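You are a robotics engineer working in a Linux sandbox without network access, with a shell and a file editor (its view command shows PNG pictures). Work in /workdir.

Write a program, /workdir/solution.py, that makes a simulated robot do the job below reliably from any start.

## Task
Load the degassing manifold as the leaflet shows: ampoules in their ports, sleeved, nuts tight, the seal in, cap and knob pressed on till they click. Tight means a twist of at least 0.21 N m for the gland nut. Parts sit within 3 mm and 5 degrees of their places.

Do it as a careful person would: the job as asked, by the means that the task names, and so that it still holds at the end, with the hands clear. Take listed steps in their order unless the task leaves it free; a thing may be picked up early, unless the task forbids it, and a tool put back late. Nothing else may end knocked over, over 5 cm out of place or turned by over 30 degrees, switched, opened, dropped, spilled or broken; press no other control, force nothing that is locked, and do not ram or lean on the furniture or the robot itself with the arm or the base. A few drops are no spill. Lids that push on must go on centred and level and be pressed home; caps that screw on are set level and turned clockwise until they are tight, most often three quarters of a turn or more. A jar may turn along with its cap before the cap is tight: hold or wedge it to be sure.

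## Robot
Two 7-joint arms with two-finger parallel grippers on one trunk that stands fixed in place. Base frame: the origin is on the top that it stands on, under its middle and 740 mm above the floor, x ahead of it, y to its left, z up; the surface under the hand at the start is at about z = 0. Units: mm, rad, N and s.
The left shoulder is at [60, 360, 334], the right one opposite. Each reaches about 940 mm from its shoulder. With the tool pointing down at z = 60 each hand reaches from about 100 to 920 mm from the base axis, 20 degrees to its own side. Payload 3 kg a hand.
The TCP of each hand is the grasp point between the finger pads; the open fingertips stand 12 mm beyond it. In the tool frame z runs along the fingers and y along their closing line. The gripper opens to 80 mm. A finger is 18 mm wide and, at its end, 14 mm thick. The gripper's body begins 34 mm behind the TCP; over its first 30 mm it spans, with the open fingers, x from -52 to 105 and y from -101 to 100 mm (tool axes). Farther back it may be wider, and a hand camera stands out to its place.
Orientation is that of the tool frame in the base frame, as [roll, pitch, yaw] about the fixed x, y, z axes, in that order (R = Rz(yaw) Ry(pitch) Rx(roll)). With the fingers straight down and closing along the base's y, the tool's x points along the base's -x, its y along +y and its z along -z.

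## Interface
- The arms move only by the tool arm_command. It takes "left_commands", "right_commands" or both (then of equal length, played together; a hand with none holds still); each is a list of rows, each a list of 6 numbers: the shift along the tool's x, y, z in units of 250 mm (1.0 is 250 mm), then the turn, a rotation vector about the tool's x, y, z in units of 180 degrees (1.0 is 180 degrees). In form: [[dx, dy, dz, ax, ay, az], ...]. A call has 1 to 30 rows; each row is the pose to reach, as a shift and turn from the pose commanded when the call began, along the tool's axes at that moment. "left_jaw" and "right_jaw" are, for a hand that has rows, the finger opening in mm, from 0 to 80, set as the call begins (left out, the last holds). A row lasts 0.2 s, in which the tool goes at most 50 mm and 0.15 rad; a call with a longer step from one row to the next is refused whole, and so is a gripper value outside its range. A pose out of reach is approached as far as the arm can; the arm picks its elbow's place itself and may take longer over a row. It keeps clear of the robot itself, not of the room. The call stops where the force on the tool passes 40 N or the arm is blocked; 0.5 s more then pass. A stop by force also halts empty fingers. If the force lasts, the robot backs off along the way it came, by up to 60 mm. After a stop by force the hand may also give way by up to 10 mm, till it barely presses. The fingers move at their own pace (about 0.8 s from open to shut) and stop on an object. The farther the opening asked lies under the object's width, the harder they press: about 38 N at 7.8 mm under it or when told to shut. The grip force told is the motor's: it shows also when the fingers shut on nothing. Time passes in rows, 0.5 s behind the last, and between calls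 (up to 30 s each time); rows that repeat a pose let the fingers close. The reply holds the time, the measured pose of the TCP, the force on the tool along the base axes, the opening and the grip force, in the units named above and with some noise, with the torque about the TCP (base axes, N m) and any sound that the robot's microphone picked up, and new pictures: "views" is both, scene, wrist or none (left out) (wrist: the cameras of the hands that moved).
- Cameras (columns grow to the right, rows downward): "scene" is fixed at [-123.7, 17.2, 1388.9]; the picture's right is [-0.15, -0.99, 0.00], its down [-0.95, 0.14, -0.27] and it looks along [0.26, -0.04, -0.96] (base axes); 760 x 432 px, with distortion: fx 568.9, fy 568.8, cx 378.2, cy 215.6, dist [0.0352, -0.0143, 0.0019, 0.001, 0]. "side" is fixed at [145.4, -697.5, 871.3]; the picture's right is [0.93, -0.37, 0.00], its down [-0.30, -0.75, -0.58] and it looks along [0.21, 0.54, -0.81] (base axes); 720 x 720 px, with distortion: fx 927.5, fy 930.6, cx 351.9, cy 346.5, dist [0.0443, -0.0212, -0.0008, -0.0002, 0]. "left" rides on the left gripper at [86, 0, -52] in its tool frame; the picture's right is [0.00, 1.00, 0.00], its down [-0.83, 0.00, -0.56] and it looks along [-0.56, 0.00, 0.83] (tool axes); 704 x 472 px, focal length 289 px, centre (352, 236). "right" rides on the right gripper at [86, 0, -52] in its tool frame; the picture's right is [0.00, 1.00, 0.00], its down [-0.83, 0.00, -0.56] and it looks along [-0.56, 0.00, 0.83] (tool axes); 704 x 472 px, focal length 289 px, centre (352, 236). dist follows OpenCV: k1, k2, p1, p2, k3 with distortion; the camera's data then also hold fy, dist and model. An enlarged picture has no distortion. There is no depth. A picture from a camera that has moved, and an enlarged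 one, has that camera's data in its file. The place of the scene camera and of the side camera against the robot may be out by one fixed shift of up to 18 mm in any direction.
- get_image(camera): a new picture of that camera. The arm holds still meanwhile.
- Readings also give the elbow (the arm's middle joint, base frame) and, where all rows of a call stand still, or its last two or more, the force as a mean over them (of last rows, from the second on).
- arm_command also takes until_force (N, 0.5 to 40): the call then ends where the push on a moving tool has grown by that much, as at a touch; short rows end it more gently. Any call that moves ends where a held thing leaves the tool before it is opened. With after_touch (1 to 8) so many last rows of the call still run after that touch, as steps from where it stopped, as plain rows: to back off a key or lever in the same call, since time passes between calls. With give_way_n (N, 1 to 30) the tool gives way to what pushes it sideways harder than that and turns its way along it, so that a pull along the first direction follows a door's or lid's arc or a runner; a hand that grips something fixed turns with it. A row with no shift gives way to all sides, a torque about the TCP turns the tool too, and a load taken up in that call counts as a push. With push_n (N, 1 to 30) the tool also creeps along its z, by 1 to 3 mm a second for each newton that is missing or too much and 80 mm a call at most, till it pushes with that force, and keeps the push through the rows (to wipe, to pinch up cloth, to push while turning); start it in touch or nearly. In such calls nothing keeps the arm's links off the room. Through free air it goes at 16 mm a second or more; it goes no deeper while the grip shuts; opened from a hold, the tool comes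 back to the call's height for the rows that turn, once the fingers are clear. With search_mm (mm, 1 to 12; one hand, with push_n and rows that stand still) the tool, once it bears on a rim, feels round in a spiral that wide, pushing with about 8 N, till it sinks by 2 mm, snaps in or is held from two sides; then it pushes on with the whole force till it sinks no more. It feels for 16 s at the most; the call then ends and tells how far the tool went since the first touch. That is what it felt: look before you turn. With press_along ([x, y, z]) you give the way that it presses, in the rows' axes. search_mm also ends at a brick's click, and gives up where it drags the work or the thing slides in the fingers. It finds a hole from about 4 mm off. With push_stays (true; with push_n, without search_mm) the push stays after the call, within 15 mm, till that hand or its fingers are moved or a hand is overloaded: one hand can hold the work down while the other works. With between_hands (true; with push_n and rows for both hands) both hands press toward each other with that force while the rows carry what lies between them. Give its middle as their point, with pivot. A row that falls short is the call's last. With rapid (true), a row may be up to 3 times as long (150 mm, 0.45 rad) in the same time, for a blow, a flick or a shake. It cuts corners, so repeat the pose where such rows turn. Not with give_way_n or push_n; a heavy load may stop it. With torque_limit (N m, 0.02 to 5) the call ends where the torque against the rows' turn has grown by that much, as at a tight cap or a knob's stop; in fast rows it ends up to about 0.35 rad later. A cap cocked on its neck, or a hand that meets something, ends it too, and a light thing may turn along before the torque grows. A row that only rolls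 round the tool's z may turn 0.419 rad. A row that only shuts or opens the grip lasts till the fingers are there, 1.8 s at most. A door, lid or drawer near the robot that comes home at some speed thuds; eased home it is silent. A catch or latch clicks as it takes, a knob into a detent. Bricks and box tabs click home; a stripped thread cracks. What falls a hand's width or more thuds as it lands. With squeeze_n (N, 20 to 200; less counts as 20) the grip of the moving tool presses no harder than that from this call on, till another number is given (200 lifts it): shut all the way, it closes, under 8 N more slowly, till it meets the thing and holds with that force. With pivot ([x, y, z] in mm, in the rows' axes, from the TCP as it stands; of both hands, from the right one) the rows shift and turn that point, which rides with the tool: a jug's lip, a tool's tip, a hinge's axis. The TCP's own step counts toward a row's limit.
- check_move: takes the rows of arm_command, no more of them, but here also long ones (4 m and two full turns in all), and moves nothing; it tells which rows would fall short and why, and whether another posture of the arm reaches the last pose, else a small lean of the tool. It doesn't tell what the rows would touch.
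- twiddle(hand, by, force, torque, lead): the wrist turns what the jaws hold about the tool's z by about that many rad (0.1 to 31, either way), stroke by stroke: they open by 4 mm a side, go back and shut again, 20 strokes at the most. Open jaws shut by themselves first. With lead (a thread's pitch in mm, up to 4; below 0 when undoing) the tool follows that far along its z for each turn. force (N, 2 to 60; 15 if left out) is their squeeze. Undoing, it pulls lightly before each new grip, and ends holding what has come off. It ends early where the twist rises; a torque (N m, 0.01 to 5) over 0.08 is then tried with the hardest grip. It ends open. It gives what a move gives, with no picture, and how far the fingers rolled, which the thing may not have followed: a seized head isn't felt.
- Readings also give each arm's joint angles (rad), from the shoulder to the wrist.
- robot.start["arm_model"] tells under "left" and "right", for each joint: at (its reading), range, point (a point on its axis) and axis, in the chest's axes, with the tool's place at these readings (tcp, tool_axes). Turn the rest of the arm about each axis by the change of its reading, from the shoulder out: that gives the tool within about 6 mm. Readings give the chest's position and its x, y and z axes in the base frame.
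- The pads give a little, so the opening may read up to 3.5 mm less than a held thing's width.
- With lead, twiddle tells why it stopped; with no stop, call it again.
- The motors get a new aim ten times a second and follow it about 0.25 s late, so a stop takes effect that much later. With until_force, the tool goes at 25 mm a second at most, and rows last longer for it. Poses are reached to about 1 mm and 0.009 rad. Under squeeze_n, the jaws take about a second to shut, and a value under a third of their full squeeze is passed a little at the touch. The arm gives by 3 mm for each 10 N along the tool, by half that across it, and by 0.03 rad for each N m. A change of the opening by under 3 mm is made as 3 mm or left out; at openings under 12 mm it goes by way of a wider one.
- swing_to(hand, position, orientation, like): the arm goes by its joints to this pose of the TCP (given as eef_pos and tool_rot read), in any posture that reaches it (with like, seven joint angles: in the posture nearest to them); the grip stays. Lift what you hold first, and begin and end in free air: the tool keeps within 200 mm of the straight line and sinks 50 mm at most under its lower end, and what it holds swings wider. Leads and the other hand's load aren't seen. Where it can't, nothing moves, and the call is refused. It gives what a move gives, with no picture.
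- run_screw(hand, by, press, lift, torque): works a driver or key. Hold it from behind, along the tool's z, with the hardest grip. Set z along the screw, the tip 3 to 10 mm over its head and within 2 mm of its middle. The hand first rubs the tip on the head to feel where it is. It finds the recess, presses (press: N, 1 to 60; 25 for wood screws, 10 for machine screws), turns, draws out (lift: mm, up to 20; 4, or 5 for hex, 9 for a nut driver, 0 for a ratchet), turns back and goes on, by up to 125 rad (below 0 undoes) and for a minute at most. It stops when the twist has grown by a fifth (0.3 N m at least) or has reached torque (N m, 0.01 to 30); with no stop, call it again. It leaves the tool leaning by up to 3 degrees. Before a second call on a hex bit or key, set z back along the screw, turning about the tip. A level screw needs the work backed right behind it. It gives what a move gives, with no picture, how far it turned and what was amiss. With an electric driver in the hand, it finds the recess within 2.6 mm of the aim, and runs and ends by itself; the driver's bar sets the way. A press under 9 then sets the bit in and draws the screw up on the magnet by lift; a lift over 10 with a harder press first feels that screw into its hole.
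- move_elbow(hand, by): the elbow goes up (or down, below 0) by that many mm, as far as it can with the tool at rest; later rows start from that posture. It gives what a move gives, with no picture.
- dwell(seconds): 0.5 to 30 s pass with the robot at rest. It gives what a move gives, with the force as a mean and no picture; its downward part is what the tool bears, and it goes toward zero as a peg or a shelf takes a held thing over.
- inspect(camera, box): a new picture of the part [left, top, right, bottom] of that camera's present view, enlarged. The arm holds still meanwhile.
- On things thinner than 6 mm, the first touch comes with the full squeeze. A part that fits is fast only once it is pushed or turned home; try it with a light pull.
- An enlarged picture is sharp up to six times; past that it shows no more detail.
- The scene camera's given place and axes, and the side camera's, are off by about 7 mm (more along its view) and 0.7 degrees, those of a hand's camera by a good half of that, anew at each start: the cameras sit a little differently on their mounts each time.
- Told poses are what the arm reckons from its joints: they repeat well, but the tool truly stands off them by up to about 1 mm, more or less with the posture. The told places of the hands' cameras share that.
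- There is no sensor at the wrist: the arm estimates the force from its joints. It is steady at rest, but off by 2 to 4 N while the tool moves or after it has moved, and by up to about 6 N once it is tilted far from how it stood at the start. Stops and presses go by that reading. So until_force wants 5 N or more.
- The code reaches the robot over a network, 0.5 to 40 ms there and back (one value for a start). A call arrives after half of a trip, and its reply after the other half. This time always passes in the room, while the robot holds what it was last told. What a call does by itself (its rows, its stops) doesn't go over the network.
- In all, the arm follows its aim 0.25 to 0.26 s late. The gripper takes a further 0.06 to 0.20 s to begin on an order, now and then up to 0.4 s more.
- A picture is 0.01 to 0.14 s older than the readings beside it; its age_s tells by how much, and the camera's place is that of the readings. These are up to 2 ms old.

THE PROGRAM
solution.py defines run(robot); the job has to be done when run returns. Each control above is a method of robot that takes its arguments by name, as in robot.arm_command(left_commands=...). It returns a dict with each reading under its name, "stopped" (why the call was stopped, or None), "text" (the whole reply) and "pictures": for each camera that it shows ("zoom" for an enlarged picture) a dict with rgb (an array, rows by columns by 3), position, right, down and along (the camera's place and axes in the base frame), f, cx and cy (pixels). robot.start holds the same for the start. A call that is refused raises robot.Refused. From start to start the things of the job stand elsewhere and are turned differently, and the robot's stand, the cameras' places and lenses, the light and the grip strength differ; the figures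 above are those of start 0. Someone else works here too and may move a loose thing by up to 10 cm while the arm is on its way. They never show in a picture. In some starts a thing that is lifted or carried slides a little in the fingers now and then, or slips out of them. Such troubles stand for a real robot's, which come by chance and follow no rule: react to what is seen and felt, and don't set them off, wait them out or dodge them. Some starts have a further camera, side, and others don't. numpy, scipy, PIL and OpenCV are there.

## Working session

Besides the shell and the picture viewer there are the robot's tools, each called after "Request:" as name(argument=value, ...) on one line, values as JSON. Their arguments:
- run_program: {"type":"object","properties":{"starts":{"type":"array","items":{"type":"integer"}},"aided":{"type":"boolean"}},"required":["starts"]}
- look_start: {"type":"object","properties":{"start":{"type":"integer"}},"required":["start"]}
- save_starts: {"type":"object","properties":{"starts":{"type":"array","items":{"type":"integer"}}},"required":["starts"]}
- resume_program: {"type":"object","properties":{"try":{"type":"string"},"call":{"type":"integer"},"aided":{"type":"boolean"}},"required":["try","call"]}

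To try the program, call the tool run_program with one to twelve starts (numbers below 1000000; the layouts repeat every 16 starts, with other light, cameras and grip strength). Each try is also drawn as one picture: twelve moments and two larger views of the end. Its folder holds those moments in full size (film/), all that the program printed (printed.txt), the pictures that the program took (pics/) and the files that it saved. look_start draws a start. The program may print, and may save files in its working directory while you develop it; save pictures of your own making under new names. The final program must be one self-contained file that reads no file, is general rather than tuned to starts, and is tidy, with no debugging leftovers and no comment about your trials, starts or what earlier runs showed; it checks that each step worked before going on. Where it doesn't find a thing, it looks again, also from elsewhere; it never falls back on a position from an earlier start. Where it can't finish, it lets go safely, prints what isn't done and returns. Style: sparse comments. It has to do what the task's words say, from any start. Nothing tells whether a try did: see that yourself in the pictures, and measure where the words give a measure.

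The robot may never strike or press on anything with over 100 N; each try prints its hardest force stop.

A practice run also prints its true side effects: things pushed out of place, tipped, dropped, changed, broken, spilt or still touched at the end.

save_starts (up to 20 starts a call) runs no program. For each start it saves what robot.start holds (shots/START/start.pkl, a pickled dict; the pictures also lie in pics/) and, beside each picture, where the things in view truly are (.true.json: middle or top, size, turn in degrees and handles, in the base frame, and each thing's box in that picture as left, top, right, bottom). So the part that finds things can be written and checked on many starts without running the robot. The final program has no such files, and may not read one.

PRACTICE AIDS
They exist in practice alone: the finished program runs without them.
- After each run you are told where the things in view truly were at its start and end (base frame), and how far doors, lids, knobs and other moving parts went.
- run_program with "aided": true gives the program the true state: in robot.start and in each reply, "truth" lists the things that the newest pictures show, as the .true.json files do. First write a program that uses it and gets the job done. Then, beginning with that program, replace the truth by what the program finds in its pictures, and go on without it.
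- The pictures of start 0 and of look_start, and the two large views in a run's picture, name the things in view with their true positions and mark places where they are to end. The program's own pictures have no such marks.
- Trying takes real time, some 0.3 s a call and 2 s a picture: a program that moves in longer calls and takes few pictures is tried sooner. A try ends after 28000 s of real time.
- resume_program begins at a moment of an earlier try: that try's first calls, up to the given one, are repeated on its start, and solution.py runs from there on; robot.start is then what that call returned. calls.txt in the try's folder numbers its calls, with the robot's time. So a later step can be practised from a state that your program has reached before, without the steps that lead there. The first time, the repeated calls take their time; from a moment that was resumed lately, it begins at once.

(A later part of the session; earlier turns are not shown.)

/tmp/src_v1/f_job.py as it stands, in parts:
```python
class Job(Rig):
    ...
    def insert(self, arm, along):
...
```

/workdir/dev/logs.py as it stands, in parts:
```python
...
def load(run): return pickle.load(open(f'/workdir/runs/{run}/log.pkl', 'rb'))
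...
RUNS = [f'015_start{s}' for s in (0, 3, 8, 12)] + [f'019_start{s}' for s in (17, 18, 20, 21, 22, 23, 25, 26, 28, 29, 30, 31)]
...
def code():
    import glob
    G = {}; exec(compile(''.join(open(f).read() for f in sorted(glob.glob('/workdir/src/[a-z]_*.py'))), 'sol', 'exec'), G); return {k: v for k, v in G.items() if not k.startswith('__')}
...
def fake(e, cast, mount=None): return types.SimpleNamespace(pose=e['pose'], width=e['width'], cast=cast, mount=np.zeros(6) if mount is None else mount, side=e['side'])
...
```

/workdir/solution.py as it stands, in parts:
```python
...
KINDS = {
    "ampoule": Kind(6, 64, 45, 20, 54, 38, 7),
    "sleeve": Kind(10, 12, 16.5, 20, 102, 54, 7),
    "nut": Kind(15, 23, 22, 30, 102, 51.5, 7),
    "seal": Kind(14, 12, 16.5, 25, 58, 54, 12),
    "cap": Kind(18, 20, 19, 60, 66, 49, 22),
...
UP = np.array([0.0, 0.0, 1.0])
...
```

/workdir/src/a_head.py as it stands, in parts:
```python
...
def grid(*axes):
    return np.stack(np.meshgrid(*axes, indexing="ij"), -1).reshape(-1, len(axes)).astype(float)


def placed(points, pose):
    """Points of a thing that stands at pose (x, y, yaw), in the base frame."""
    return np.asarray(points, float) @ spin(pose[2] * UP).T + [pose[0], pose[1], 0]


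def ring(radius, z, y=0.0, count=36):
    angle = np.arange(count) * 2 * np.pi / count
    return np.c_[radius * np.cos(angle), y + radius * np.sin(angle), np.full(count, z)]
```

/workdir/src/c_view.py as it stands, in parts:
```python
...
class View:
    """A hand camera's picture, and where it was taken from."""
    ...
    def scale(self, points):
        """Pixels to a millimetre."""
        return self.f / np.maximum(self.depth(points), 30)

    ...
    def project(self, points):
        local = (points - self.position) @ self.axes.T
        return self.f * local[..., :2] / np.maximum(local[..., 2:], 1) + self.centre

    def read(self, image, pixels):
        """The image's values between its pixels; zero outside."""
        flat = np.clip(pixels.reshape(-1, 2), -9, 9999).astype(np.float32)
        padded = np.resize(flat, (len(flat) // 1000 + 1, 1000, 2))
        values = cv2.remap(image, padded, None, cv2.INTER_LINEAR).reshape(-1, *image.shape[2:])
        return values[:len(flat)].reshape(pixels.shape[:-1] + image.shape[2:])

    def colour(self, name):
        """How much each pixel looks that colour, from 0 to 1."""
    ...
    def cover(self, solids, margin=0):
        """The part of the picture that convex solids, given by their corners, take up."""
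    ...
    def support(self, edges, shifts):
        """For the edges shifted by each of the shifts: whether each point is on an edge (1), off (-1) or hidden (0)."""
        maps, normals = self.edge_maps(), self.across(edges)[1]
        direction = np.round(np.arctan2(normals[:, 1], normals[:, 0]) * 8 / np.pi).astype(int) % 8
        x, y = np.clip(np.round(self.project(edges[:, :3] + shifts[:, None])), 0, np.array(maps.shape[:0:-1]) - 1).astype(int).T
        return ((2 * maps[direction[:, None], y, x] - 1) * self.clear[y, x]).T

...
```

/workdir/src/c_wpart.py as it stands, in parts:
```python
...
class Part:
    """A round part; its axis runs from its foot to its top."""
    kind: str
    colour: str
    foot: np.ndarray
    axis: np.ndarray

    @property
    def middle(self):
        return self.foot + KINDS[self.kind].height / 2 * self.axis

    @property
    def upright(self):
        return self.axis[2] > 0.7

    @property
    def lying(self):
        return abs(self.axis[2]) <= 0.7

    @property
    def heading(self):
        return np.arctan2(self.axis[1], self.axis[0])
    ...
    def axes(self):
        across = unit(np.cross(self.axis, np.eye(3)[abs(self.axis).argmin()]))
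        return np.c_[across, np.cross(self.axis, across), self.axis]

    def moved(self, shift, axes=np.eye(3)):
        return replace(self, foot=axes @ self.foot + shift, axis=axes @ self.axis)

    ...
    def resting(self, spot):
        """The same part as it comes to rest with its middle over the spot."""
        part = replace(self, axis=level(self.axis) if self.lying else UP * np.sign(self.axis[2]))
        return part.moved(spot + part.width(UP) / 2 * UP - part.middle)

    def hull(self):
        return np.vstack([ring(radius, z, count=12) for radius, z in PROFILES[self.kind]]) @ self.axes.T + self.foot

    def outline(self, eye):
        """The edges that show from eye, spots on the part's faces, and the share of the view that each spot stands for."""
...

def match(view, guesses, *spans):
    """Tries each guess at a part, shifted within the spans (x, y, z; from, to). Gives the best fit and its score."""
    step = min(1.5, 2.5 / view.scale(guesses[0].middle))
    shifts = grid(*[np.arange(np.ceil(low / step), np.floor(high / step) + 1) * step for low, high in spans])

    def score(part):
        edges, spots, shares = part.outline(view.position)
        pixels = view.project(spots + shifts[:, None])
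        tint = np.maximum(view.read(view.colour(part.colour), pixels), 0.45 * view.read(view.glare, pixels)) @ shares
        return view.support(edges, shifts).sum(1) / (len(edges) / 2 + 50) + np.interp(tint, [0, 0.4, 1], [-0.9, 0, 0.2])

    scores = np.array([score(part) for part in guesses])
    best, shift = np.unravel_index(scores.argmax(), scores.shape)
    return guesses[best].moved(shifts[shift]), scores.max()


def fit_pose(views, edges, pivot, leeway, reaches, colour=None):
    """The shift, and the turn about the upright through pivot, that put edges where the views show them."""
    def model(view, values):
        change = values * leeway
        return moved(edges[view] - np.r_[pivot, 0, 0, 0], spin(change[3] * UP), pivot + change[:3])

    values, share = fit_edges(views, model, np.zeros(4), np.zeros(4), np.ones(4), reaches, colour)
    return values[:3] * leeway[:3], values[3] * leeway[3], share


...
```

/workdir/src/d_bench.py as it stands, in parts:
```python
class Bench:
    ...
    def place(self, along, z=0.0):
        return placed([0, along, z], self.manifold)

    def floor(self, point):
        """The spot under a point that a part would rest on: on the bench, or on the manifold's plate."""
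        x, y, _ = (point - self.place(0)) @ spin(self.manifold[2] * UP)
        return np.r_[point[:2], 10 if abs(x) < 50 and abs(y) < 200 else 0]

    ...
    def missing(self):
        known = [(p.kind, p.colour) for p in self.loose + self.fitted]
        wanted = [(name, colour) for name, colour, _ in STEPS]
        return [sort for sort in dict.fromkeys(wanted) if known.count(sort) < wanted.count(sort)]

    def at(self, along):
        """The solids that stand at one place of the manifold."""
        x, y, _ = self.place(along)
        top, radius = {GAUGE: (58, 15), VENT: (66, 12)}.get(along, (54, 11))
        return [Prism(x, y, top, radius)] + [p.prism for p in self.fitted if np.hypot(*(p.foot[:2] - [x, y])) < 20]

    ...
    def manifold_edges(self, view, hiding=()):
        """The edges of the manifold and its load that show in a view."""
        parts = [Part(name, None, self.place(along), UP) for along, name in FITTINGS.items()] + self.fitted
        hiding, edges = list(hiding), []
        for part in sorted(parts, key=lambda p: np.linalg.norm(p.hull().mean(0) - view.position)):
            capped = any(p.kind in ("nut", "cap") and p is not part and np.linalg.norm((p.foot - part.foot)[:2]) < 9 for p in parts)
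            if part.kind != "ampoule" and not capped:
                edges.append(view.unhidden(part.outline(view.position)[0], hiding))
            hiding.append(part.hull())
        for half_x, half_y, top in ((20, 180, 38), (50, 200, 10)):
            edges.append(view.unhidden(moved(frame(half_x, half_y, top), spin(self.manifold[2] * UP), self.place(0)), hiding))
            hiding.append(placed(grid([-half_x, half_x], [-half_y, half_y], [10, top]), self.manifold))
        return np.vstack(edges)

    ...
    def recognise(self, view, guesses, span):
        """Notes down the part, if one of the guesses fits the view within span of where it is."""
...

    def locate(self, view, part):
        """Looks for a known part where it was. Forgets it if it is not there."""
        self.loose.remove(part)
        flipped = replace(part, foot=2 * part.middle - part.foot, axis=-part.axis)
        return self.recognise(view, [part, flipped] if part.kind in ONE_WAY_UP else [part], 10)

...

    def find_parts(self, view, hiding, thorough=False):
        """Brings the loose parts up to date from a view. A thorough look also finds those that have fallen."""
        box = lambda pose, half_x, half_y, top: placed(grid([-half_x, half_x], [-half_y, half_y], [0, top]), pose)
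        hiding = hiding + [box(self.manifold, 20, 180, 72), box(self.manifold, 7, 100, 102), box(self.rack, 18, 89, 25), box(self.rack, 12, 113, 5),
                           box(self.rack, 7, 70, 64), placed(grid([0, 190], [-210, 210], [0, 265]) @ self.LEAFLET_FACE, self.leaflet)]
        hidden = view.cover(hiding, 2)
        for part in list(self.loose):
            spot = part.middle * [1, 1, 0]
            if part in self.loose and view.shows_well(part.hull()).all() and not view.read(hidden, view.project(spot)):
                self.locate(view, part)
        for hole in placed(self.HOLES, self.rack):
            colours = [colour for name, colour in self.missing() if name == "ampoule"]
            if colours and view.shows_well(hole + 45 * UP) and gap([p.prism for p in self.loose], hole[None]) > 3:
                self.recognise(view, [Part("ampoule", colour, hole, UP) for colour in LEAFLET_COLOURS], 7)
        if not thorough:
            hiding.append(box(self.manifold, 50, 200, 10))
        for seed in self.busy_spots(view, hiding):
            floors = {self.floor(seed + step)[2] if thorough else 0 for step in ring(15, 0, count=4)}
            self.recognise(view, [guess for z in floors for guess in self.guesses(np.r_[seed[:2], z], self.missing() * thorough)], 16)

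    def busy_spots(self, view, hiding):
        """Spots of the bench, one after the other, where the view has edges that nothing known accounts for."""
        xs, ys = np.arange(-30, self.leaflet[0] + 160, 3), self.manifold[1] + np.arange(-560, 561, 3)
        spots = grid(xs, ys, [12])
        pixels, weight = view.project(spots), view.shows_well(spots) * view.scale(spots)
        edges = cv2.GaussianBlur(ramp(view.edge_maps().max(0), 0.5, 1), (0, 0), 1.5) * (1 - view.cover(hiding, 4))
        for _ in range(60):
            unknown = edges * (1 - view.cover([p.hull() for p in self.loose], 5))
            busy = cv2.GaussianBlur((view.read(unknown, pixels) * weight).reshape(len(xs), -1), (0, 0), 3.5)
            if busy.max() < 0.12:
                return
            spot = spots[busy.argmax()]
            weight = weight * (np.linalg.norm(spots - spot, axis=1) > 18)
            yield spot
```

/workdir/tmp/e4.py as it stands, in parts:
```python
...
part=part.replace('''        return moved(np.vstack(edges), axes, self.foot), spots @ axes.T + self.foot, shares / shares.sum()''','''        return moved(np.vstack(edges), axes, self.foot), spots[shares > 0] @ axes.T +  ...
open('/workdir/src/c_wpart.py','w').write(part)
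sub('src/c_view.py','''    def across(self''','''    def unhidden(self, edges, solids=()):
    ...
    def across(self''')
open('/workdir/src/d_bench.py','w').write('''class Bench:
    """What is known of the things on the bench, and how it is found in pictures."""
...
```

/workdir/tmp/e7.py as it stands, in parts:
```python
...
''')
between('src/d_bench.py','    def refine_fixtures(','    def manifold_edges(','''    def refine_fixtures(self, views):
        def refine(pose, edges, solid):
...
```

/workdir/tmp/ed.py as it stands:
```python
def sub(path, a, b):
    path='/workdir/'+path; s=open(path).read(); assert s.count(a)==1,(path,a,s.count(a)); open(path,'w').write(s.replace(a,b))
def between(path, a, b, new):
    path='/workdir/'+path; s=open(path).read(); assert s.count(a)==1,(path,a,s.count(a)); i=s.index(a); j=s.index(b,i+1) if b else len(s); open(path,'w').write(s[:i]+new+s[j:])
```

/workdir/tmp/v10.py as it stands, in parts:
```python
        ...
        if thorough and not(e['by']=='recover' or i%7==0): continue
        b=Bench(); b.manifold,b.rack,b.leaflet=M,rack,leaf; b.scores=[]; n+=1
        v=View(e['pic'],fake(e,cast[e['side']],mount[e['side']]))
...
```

View /workdir/tmp/a.png

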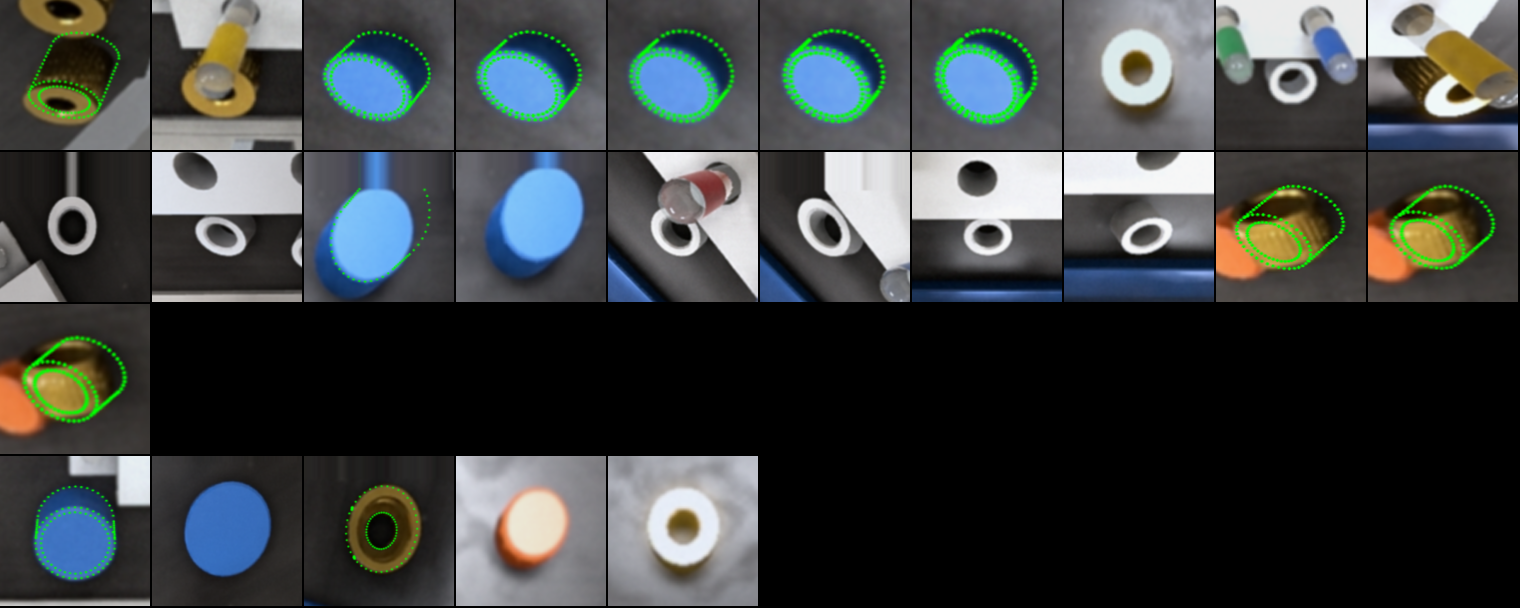

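```bash
cd /workdir && cat > tmp/e8.py <<'E'
from ed import *
between('src/c_wpart.py','def match(','def fit_pose(','''def match(view, guesses, *spans):
    """Tries each guess at a part, shifted within the spans (x, y, z; from, to). Gives the best fit and its score."""
    def best(part, spans, step):
        shifts = grid(*[np.arange(np.ceil(low / step), np.floor(high / step) + 1) * step for low, high in spans])
        edges, spots, shares = part.outline(view.position)
        pixels = view.project(spots + shifts[:, None])
        tint = np.maximum(view.read(view.colour(part.colour), pixels), 0.45 * view.read(view.glare, pixels)) @ shares
        scores = view.support(edges, shifts).sum(1) / (len(edges) / 2 + 50) + np.interp(tint, [0, 0.4, 1], [-0.9, 0, 0.2])
        return part.moved(shifts[scores.argmax()]), scores.max()

    step = min(1.5, 2.5 / view.scale(guesses[0].middle))
    rough = sorted((best(part, spans, step) for part in guesses), key=lambda fit: -fit[1])
    near = [(-step, step) if low < high else (0, 0) for low, high in spans]
    return max((best(part, near, step / 3) for part, _ in rough[:5]), key=lambda fit: fit[1])


''')
between('src/d_bench.py','    def locate(','    def find_parts(','''    def locate(self, view, part, either_way=False):
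        """Looks for a known part where it was. Forgets it if it is not there."""
        self.loose.remove(part)
        flipped = replace(part, foot=2 * part.middle - part.foot, axis=-part.axis)
        return self.recognise(view, [part, flipped] if either_way and part.kind in ONE_WAY_UP else [part], 10)

    def guesses(self, spot, fallen):
        """The ways in which a part may stand over a spot, or one of the fallen sorts may have landed there."""
        parts = [Part(name, kind.colour, spot, UP) for name, kind in KINDS.items() if kind.colour]
        parts += [Part(name, colour, spot, -UP) for name, colour in fallen if name in ONE_WAY_UP]
        parts += [Part(name, colour, spot, axis) for name, colour in fallen if name != "seal" for axis in ring(1, 0, count=24)]
        floors = {self.floor(spot + step)[2] if fallen else 0 for step in ring(15, 0, count=4)}
        parts = [part.resting(np.r_[spot[:2], z]) for part in parts for z in floors]
        return [part.moved((spot - part.hull().mean(0)) * [1, 1, 0]) for part in parts]

''')
between('src/d_bench.py','            floors = {self.floor(seed','    def busy_spots(','''            fallen = self.missing() if thorough else []
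            rough, score = match(view, self.guesses(seed, fallen), (-16, 16), (-16, 16), (0, 0))
            if score > 0:
                self.recognise(view, self.guesses(rough.hull().mean(0), fallen), 10)

''')
sub('src/d_bench.py','busy.max() < 0.12','busy.max() < 0.07')
sub('src/d_bench.py','(1 - view.cover(hiding, 4))','(1 - view.cover(hiding, 3))')
E
cd tmp && python3 e8.py && cd .. 
python3 tmp/v10.py n 0 > /tmp/o0 2>&1 & python3 tmp/v10.py n 1 > /tmp/o1 2>&1; wait; cat /tmp/o0 /tmp/o1 | cut -c1-400;  python3 -c "
import cv2,numpy as np
a=cv2.imread('tmp/a0.png');b=cv2.imread('tmp/a1.png'); cv2.imwrite('tmp/a.png',np.vstack([a,b]))"
```

```text
015_start0 t 0.47 MISS FALSE
015_start8 t 0.43 MISS FALSE
019_start17 t 0.49 MISS 17:nut 20:nut FALSE
019_start20 t 0.42 MISS FALSE
019_start22 t 0.58 MISS 5:nut 16:nut 28:sleeve FALSE
019_start25 t 0.59 MISS FALSE
019_start28 t 0.52 MISS FALSE
019_start30 t 0.49 MISS 31:sleeve 32:sleeve FALSE 56:nut1@383,-502=0.52
ampoule 155 [0.6  0.69 0.89] [0.74 2.79 3.57]
sleeve 149 [0.5  0.61 1.  ] [1.13 2.5  3.73]
nut 148 [0.73 0.8  1.23] [0.97 2.24 2.99]
seal 56 [0.67 0.95 1.16] [1.19 1.82 2.35]
cap 35 [0.6  0.65 0.93] [0.93 1.97 3.79]
knob 37 [0.48 0.49 0.91] [0.79 2.07 2.24]
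015_start3 t 0.44 MISS FALSE
015_start12 t 0.55 MISS FALSE
019_start18 t 0.46 MISS FALSE
019_start21 t 0.54 MISS FALSE 46:nut1@341,-87=1.08 50:nut1@341,-87=0.59 51:nut1@340,-88=0.62 52:nut1@341,-87=0.75 53:nut1@342,-83=0.78 54:nut1@342,-87=0.85
019_start23 t 0.57 MISS FALSE
019_start26 t 0.47 MISS FALSE
019_start29 t 0.42 MISS 5:nut FALSE
019_start31 t 0.51 MISS FALSE
ampoule 179 [0.58 0.72 0.88] [0.92 2.23 3.08]
sleeve 137 [0.56 0.65 1.02] [0.88 2.45 3.22]
nut 108 [0.63 0.76 1.24] [1.06 2.15 3.77]
seal 47 [0.66 0.92 1.22] [0.83 2.13 2.81]
cap 40 [0.53 0.55 0.93] [0.91 2.29 3.2 ]
knob 45 [0.46 0.49 0.91] [1.06 2.76 3.57]
```

View /workdir/tmp/a.png

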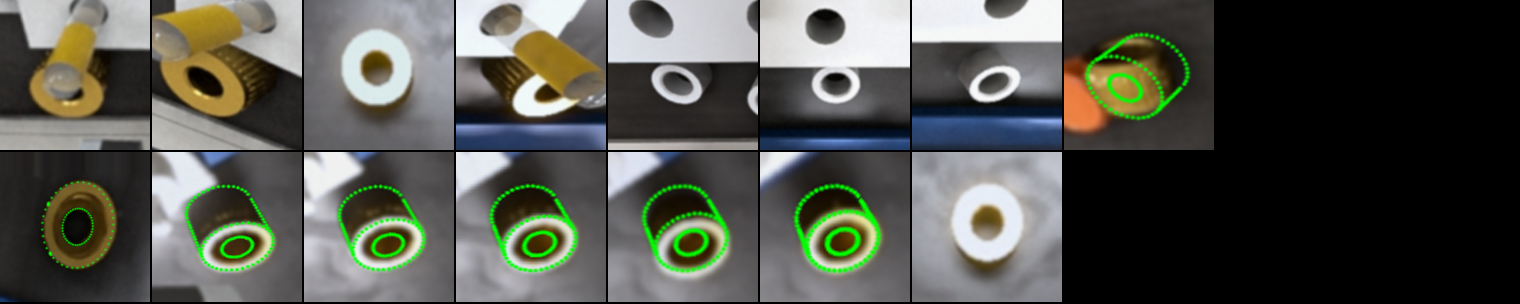

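```bash
cd /workdir && cat > tmp/e9.py <<'E'
from ed import *
sub('src/c_wpart.py','''        return np.vstack([ring(radius, z, count=12) for radius, z in PROFILES[self.kind]]) @ self.axes.T + self.foot
''','''        profile = [(6, 0), (6, 64)] if self.kind == "ampoule" else PROFILES[self.kind]
        return np.vstack([ring(radius, z, count=12) for radius, z in profile]) @ self.axes.T + self.foot
''')
sub('src/c_wpart.py','''    @property
    def upright(self):''','''    @property
    def focus(self):
        """The middle of what shows of it."""
        return self.foot + np.mean(PROFILES[self.kind], 0)[1] * self.axis

    @property
    def upright(self):''')
s=open('/workdir/src/d_bench.py').read()
s=s.replace('part.hull().mean(0)','part.focus').replace('rough.hull().mean(0)','rough.focus').replace('p.hull().mean(0)','p.focus')
open('/workdir/src/d_bench.py','w').write(s)
between('src/d_bench.py','        hiding = hiding + [box(','        hidden =','''        leaflet = placed(grid([0, 190], [-210, 210], [0, 265]) @ self.LEAFLET_FACE, self.leaflet)
        hiding = [*hiding, leaflet, box(self.manifold, 20, 180, 38), box(self.rack, 18, 89, 25), box(self.rack, 12, 113, 5)]
        hiding += [part.hull() for part in self.on_manifold()]
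''')
sub('src/d_bench.py','''        parts = [Part(name, None, self.place(along), UP) for along, name in FITTINGS.items()] + self.fitted
        hiding, edges = list(hiding), []
''','''        parts, hiding, edges = self.on_manifold(), list(hiding), []
''')
sub('src/d_bench.py','''    def at(self, along):''','''    def on_manifold(self):
        return [Part(name, None, self.place(along), UP) for along, name in FITTINGS.items()] + self.fitted

    def at(self, along):''')
sub('tmp/v10.py',"b.scores=[]; n+=1","b.scores=[]; n+=1; b.fitted=fitted(L,i,G)")
E
cd tmp && python3 e9.py && cd .. && cat >> dev/logs.py <<'E'
def fitted(L, i, G):
    """Parts on the manifold at log entry i, from the steps done."""
    steps = list(dict.fromkeys(e['step'] for e in L[:i + 1] if e['step']))[:-1]; M = L[i]['manifold']
    return [G['Part'](k, c or G['KINDS'][k].colour, G['placed']([0, a, 46.5 if k == 'nut' else G['KINDS'][k].seat], M), G['UP']) for k, a, c in steps]
E
cat > tmp/v11.py <<'E'
import sys; sys.path.insert(0,'/workdir/dev'); from logs import *; G=code(); globals().update(G)
F=pickle.load(open('/tmp/fix.pkl','rb'))
for r,i,c in (('019_start22',5,(181,-231)),('019_start29',5,(173,-91))):
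    e=load(r)[i]; cast,mount,M,rack,leaf=F[r]; v=View(e['pic'],fake(e,cast[e['side']],mount[e['side']]))
    p,s=match(v,[Part('nut','brass',np.r_[c,0.],UP)],(-5,5),(-5,5),(0,0)); E,sp,sh=p.outline(v.position)
    print(s,v.support(E,np.zeros((1,3))).mean(),v.read(np.float32(e['pic']['rgb']),v.project(sp))[-3:],np.asarray(e['pic']['rgb']).max((0,1)))
import glob
print([int(np.asarray(e['pic']['rgb']).max()) for r in RUNS for e in load(r)[:2]])
E
python3 tmp/v11.py
```

```text
0.3764168305630058 0.96381885 [[235.69 235.22 234.  ]
 [237.94 235.66 233.94]
 [235.94 234.79 233.6 ]] [254 243 241]
0.33244190095583903 0.93922675 [[229.49 238.49 246.  ]
 [230.35 238.86 246.66]
 [231.14 240.81 247.79]] [238 244 253]
[255, 255, 255, 255, 255, 255, 255, 242, 255, 255, 254, 255, 255, 255, 255, 255, 254, 255, 255, 255, 255, 255, 255, 255, 255, 255, 255, 255, 255, 255, 255, 255]
```

```bash
cd /workdir; ls; wc -l src/*.py dev/*.py; cat src/a_head.py src/b_arm.py
```

```text
__pycache__
dev
pics
runs
shots
solution.py
src
start0
tmp
   85 src/a_head.py
  260 src/b_arm.py
  214 src/c_view.py
  116 src/c_wpart.py
  192 src/d_bench.py
  151 src/e_rig.py
  299 src/f_job.py
   73 dev/aided.py
   59 dev/base0.py
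   42 dev/kin0.py
   31 dev/logs.py
   50 dev/mock.py
   14 dev/mont.py
   33 dev/probe1.py
   10 dev/showlog.py
   44 dev/vis0.py
 1673 total
"""Loads the degassing manifold as its leaflet shows, guided by the two hand cameras."""
from collections import namedtuple
from dataclasses import dataclass, replace
from itertools import permutations

import cv2
import numpy as np
from scipy.sparse.csgraph import dijkstra
from scipy.spatial.transform import Rotation

# Sizes in mm. grip: TCP over the part's foot; entry and seat: its foot as it meets its place and when home.
Kind = namedtuple("Kind", "colour radius height grip squeeze entry seat push")
KINDS = {
    "ampoule": Kind(None, 6, 64, 45, 20, 54, 38, 7),
    "sleeve": Kind("white", 10, 12, 16, 20, 102, 54, 7),
    "nut": Kind("brass", 15, 23, 20, 30, 102, 51.5, 7),
    "seal": Kind("brown", 14, 12, 16.5, 25, 58, 54, 12),
    "cap": Kind("blue", 18, 20, 16, 60, 66, 49, 22),
    "knob": Kind("orange", 15, 18, 16, 60, 66, 54, 24),
}
# What shows of each kind, as radius and height from its foot up. Of an ampoule, that is its band.
PROFILES = {
    "ampoule": [(6.08, 37.2), (6.08, 58.6)],
    "sleeve": [(6.5, 0), (10, 0), (10, 12), (6.5, 12)],
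    "nut": [(10.8, 0), (15, 0), (15.5, 23), (6.6, 23)],
    "seal": [(14, 5), (14, 7), (13, 8), (7.5, 8), (7.5, 12), (4.9, 12)],
    "cap": [(15.5, 0), (18, 0), (18, 19), (17, 20), (0, 20)],
    "knob": [(4.5, 0), (15, 0), (15, 16), (13, 18), (0, 18)],
    "port": [(10.25, 38), (10.25, 54), (7, 54)],
    "gauge": [(15, 55), (15, 58), (8.7, 58)],
    "vent": [(12, 38), (12, 52), (4, 52), (4, 66), (0, 66)],
}
# Places along the manifold, from its middle.
PORTS = (93, 31, -31, -93)
GAUGE, VENT = 155, -155
FITTINGS = {**dict.fromkeys(PORTS, "port"), GAUGE: "gauge", VENT: "vent"}
LEAFLET_COLOURS = ("green", "red", "yellow", "blue")
STEPS = ([("ampoule", colour, along) for colour, along in zip(LEAFLET_COLOURS, PORTS)]
         + [(name, KINDS[name].colour, along) for name in ("sleeve", "nut") for along in PORTS]
         + [("seal", "brown", GAUGE), ("cap", "blue", GAUGE), ("knob", "orange", VENT)])
ONE_WAY_UP = ("nut", "cap", "knob")
UP = np.array([0.0, 0.0, 1.0])
CAMERA_PLACE = np.array([86.4, 0, -51.5])
CAMERA_AXES = np.array([[0, 1, 0], [-0.8274, 0, -0.5616], [-0.5616, 0, 0.8274]])


class Mishap(Exception):
    """A step did not work and may be tried again."""


def unit(v):
    return v / np.linalg.norm(v, axis=-1, keepdims=True)


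def level(v):
    return unit(v * [1, 1, 0])


def wrap(angle):
    return (angle + np.pi) % (2 * np.pi) - np.pi


def spin(rotvec):
    return Rotation.from_rotvec(rotvec).as_matrix()


def tool_axes(yaw, lean=0.0):
    """Fingers down; at yaw 0 the camera is on the robot's side, and a positive lean raises it."""
    return spin(np.multiply.outer(yaw, UP)) @ np.diag([-1.0, 1, -1]) @ spin([0, lean, 0])


def grid(*axes):
    return np.stack(np.meshgrid(*axes, indexing="ij"), -1).reshape(-1, len(axes)).astype(float)


def placed(points, pose):
    """Points of a thing that stands at pose (x, y, yaw), in the base frame."""
    return np.asarray(points, float) @ spin(pose[2] * UP).T + [pose[0], pose[1], 0]


def ring(radius, z, y=0.0, count=36):
    angle = np.arange(count) * 2 * np.pi / count
    return np.c_[radius * np.cos(angle), y + radius * np.sin(angle), np.full(count, z)]


# Upright solid: a rectangle widened by radius; slope leans its front face back.
Prism = namedtuple("Prism", "x y top radius half_x half_y yaw slope", defaults=(0, 0, 0, 0))
# How an arm stands at the start of a straight move.
Plan = namedtuple("Plan", "cost arm q position axes opening", defaults=(None,))


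def gap(prisms, points, radii=0.0):
    """Least distance of each set of points (or balls) from the prisms, counted up to 40 mm."""
    radii = np.broadcast_to(radii, points.shape[:-1])
    least = np.full(points.shape[:-1], 40.0)
    for b in prisms:
        dx, dy, z = points[..., 0] - b.x, points[..., 1] - b.y, points[..., 2]
        reach = radii + b.radius + np.hypot(b.half_x, b.half_y) + 40
        near = (z - radii < b.top + 40) & (abs(dx) < reach) & (abs(dy) < reach)
        dx, dy, z = dx[near], dy[near], z[near]
        u, v = dx * np.cos(b.yaw) + dy * np.sin(b.yaw), dy * np.cos(b.yaw) - dx * np.sin(b.yaw)
        u = np.maximum(u - b.half_x, (b.slope * z - u - b.half_x) / np.hypot(1, b.slope))
        v = abs(v) - b.half_y
        side = np.hypot(np.maximum(u, 0), np.maximum(v, 0)) + np.minimum(np.maximum(u, v), 0) - b.radius
        distance = np.hypot(np.maximum(side, 0), np.maximum(z - b.top, 0))
        inside = np.minimum(np.maximum(side, z - b.top), 0)
        least[near] = np.minimum(least[near], distance + inside - radii[near])
    return least.min(-1)


def hand_points(opening):
    """Points on the gripper's outside, in the tool frame."""
    half = opening / 2
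    return np.vstack([
        grid([-20, -7, 7, 20], np.linspace(-102, 102, 18), [-34]),
        grid([-26, 26], np.linspace(-102, 102, 9), [-62, -105]),
        grid([-52, -30], [-16, 0, 16], [-42, -76]),
        grid([-11, 0, 11], [-13, 0, 13], [-11, 11]) @ spin([0, -0.6, 0]).T + [93, 0, -65],
        [[45, 0, -82], [65, 0, -74]],
        grid([-9, 0, 9], [-half - 14, -half, half, half + 14], [12, 2, -8]),
        grid([-11, 11], [-half - 26, half + 26], [-24]),
    ])


def balls(a, b, radius, count):
    return np.c_[np.linspace(a, b, count), np.full(count, radius)]


class Arm:
    """One arm's kinematics and shape, and what it was last told."""

    def __init__(self, start, side):
        model, chest = start["arm_model"][side], np.array(start["chest position"])
        self.side, self.sign = side, 1 if side == "left" else -1
        self.zero = np.array(model["at"])
        self.low, self.high = np.array(model["range"]).T
        self.points, self.axes = model["point"] + chest, unit(np.array(model["axis"]))
        self.tcp = model["tcp"] + chest
        self.tool = Rotation.from_matrix(np.transpose(model["tool_axes"])).as_matrix()
        self.shoulder, _, upper, elbow, wrist, _, flange = self.points
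        s, a, z = self.shoulder, self.axes, self.tool[:, 2]
        fore, plate = a[4] * np.sign(a[4] @ (wrist - elbow)), -self.sign * a[5]
        hand = np.vstack([balls([0, -70, -70], [0, 70, -70], 42, 5), [[93, 0, -65, 20], [0, 0, -10, 30]]])
        hand[:, :3] = hand[:, :3] @ self.tool.T + self.tcp
        links = [
            (0, balls(s - 72 * a[1], s + 72 * a[1], 60, 5)),
            (2, balls(s, upper - 60 * unit(upper - s), 60, 6)),
            (3, balls(elbow - 56 * a[3], elbow + 56 * a[3], 58, 3)),
            (4, balls(wrist - 310 * fore, wrist - 170 * fore, 58, 4)),
            (4, balls(wrist - 150 * fore + 45 * plate, wrist + 78 * plate, 52, 4)),
            (5, balls(wrist, flange - 107 * z, 50, 3)),
            (5, balls(flange - 145 * z, flange - 30 * z, 46, 4)),
            (6, hand),
        ]
        self.link = np.concatenate([[k] * len(b) for k, b in links])
        self.centres, self.radii = np.hsplit(np.vstack([b for _, b in links]), [3])
        self.radii = self.radii[:, 0]
        self.read(start)
        self.aim = self.pose
        self.mount, self.cast = np.zeros(6), np.ones(3)
        self.held = None
        position, axes = np.array([[370.0, 330 * self.sign, 550]]), tool_axes(np.zeros(1))
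        q = self.solve(position, axes, self.seeds(position, axes, False)[1][:1], 30)[0]
        self.parking = Plan(0, self, q[0], position[0], axes[0])

    def read(self, reply):
        value = lambda name: np.array(reply[f"{self.side}_{name}"], float)
        self.q, self.width = value("joint angles"), float(value("gripper_width"))
        self.pose = value("eef_pos"), Rotation.from_euler("xyz", value("tool_rot")).as_matrix()
        self.force = value("ft_force")

    def frames(self, q):
        turn, shift, turns, shifts = np.eye(3), np.zeros(3), [], []
        for axis, point, angle in zip(self.axes, self.points, (q - self.zero).T):
            k, angle = np.cross(np.eye(3), axis), angle[:, None, None]
            joint = np.eye(3) + np.sin(angle) * k + (1 - np.cos(angle)) * (k @ k)
            shift = shift + (turn @ (point - joint @ point)[..., None])[..., 0]
            turn = turn @ joint
            turns.append(turn)
            shifts.append(shift)
        return np.stack(turns, 1), np.stack(shifts, 1)

    def forward(self, q):
        turns, shifts = self.frames(q)
        return turns[:, 6] @ self.tcp + shifts[:, 6], turns[:, 6] @ self.tool

    def shape(self, q):
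        turns, shifts = self.frames(q)
        return (turns[:, self.link] @ self.centres[..., None])[..., 0] + shifts[:, self.link]

    def solve(self, position, axes, q, rounds):
        """Postures for the given tool poses, from the postures q, and which of them were found."""
        middle = (self.low + self.high) / 2
        for _ in range(rounds):
            turns, shifts = self.frames(q)
            tcp = turns[:, 6] @ self.tcp + shifts[:, 6]
            twist = Rotation.from_matrix(axes @ (turns[:, 6] @ self.tool).transpose(0, 2, 1)).as_rotvec()
            error = np.c_[(position - tcp) / 300, twist]
            about = (turns @ self.axes[..., None])[..., 0]
            pivots = (turns @ self.points[..., None])[..., 0] + shifts
            jacobian = np.concatenate([np.cross(about, tcp[:, None] - pivots) / 300, about], 2)
            normal = jacobian.transpose(0, 2, 1) @ jacobian + 3e-4 * np.eye(6)
            step = (jacobian @ np.linalg.solve(normal, error[..., None]))[..., 0]
            q = middle + wrap(q + step / np.maximum(1, abs(step).max(1, keepdims=True) / 0.4) - middle)
            q[:, 3] = np.maximum(q[:, 3], 0.52)
        return q, abs(error).max(1) < 2e-3

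    def seeds(self, position, axes, unusual):
        """Starting postures for each tool pose: the plain one, or many with the elbow and wrist turned."""
        if unusual:
            q = np.random.default_rng(0).uniform([-1.7, -0.3, 0, 1.5, -3, -0.5, 0], [1.7, 1.3, 1, 2.9, 3, 2, 0], (40, 7))
            q[:, 2] = -q[:, 0] * (0.5 + q[:, 2] / 2)
        else:
            q = np.array([[-0.7 * turn, 0.3, turn, 2, 0, 0.8, 0] for turn in (0, -0.5, 0.5)])
        index = np.repeat(np.arange(len(axes)), len(q))
        q = np.tile(q, (len(axes), 1))
        out = position[index] - self.shoulder
        q[:, 0] += self.axes[0, 2] * np.arctan2(out[:, 1], out[:, 0])
        rest = self.forward(q)[1].transpose(0, 2, 1) @ axes[index]
        roll = np.arctan2(rest[:, 1, 0] - rest[:, 0, 1], rest[:, 0, 0] + rest[:, 1, 1])
        q[:, 6] = roll * np.sign(self.axes[6] @ self.tool[:, 2])
        return index, q

    def freedom(self, q):
        return np.minimum(q - self.low, self.high - q).min(-1)


class Planner:
    """Chooses postures and ways that keep the arms off the bench's things and each other."""

    TRAVEL_MARGIN, WORK_MARGIN = 12, 2

    def __init__(self, arms):
        self.arms = arms
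        self.trunk = [Prism(0, 0, 60, 52), Prism(-15, 0, 130, 50), Prism(-40, 0, 2000, 45)]
        for arm in arms:
            x, y, _ = arm.shoulder
            self.trunk += [Prism(x, y, 125, 107), Prism(x, y, 280, 86)]

    def hand_room(self, position, axes, points, things, margin):
        points = points @ axes.transpose(0, 2, 1) + position[:, None]
        over_bench = points[..., 2].min(1) - (margin - 1)
        return np.minimum.reduce([gap(things, points) - margin, gap(self.trunk, points) + 1, over_bench])

    def arm_room(self, arm, q, things, other_parked=False):
        def apart(a, mine, b, theirs):
            distance = np.linalg.norm(a[:, :, None] - b[:, None], axis=-1) - mine[:, None] - theirs
            return distance.min((1, 2))

        other = next(a for a in self.arms if a is not arm)
        beside = other.shape((other.parking.q if other_parked else other.q)[None])
        centres, link, radii = arm.shape(q), arm.link, arm.radii
        outer, hand, inner = (link >= 3) & (link < 6), link == 6, link < 3
        return np.minimum.reduce([
            gap(things, centres[:, outer], radii[outer]) - 12,
            gap(self.trunk, centres[:, outer], radii[outer]),
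            (centres[:, outer, 2] - radii[outer]).min(1) - 15,
            apart(centres[:, link > 0], radii[link > 0], beside, other.radii) - 22,
            apart(centres[:, link > 4], radii[link > 4], centres[:, inner], radii[inner]) - 15,
            apart(centres[:, hand], radii[hand], centres[:, link == 4][:, :5], radii[link == 4][:5]) - 5,
        ])

    def options(self, arm, path, axes, points, things, spared=(), unusual=False):
        """Plans, best first, for a straight path (positions by orientation) that starts in free air.

        Along the path the hand may come close to the things, and the spared ones don't count."""
        others = [b for b in things if b not in spared]
        room = self.hand_room(path[0], axes, points, things, self.TRAVEL_MARGIN)
        for position in path[1:]:
            room = np.minimum(room, self.hand_room(position, axes, points, others, self.WORK_MARGIN))
        path, axes, room = path[:, room > 0], axes[room > 0], room[room > 0]
        if not len(axes):
            return []
        index, q = arm.seeds(path[0], axes, unusual)
        first, cost = q, 0.15 * np.maximum(0, 10 - room[index])
        for step, position in enumerate(path):
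            q, found = arm.solve(position[index], axes[index], q, 8 if step else 30)
            first = first if step else q
            keep = found & (arm.freedom(q) > 0.07)
            if not keep.any():
                return []
            index, q, first, cost = index[keep], q[keep], first[keep], cost[keep]
            slack = self.arm_room(arm, q, things, other_parked=True)
            strain = 6 * np.maximum(0, 0.45 - arm.freedom(q)) + 3 * np.maximum(0, 0.9 - q[:, 3])
            cost = cost + (strain + 0.06 * np.maximum(0, 20 - slack)) / len(path) + np.where(slack > 0, 0, np.inf)
        cost += 0.3 * abs(first - arm.q).max(1) + 0.4 * abs(first[:, [2, 4]]).sum(1) + 0.1 * abs(first[:, 6] + 0.8)
        return [Plan(cost[i], arm, first[i], path[0, index[i]], axes[index[i]])
                for i in np.argsort(cost) if np.isfinite(cost[i])]

    def room(self, arm, q, points, things, margin):
        return np.minimum(self.hand_room(*arm.forward(q), points, things, margin), self.arm_room(arm, q, things))

    def stops(self, arm, goal):
        """Postures that a way from the present one to goal may lead through."""
        between = np.linspace(arm.q, goal, 5)
        position, axes = arm.forward(between)
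        position[1:4] = np.linspace(position[0], position[4], 5)[1:4]
        inward = level(arm.shoulder - position)
        stops = [arm.solve(position + lift * UP + pull * inward, axes, between, 15)[0]
                 for lift in (0, 50, 130, 260) for pull in (-120, 0, 120)]
        hubs = grid([arm.q[0], goal[0], -0.3], [-0.5, 0], [0], [2.3], [0], [1.2], [arm.q[6], goal[6]])
        scatter = np.repeat(between, 8, 0) + np.random.default_rng(0).normal(0, 0.35, (40, 7))
        stops = np.vstack(stops + [hubs, scatter])
        return stops[arm.freedom(stops) > 0.08]

    def way(self, arm, goal, points, things, refused):
        """The postures to swing through, ending with goal."""
        def clear(a, b):
            if any(abs(np.r_[a, b] - pair).max() < 0.1 for pair in refused):
                return False
            q = np.linspace(a, b, int(abs(b - a).max() / 0.03) + 3)
            tcp = arm.forward(q)[0]
            if np.linalg.norm(tcp - np.linspace(tcp[0], tcp[-1], len(q)), axis=1).max() > 170:
                return False
            if tcp[:, 2].min() < min(tcp[0, 2], tcp[-1, 2]) - 40:
                return False
            room = self.room(arm, q, points, things, self.TRAVEL_MARGIN)
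            tight_ends = [min(room[i], 0) - 1 + 30 * abs(q - q[i]).max(1) for i in (0, -1)]
            return (room >= np.minimum(0, np.minimum(*tight_ends))).all()

        if clear(arm.q, goal):
            return [goal]
        stops = self.stops(arm, goal)
        nodes = np.vstack([arm.q, goal, stops[self.room(arm, stops, points, things, self.TRAVEL_MARGIN) > 5]])
        change = abs(nodes[:, None] - nodes)
        tilt = 1 + arm.forward(nodes)[1][:, 2, 2]
        time = 1 + change.max(2) + 0.3 * change.sum(2) + 4 * tilt
        checked = set()
        for _ in range(400):
            before = dijkstra(time, indices=0, return_predecessors=True)[1]
            if before[1] < 0:
                break
            route = [1]
            while route[0]:
                route.insert(0, before[route[0]])
            for leg in zip(route, route[1:]):
                if leg not in checked and not clear(*nodes[list(leg)]):
                    time[leg] = 0
                    break
                checked.add(leg)
            else:
                return list(nodes[route[1:]])
        raise Mishap("there is no clear way for the arm")
```

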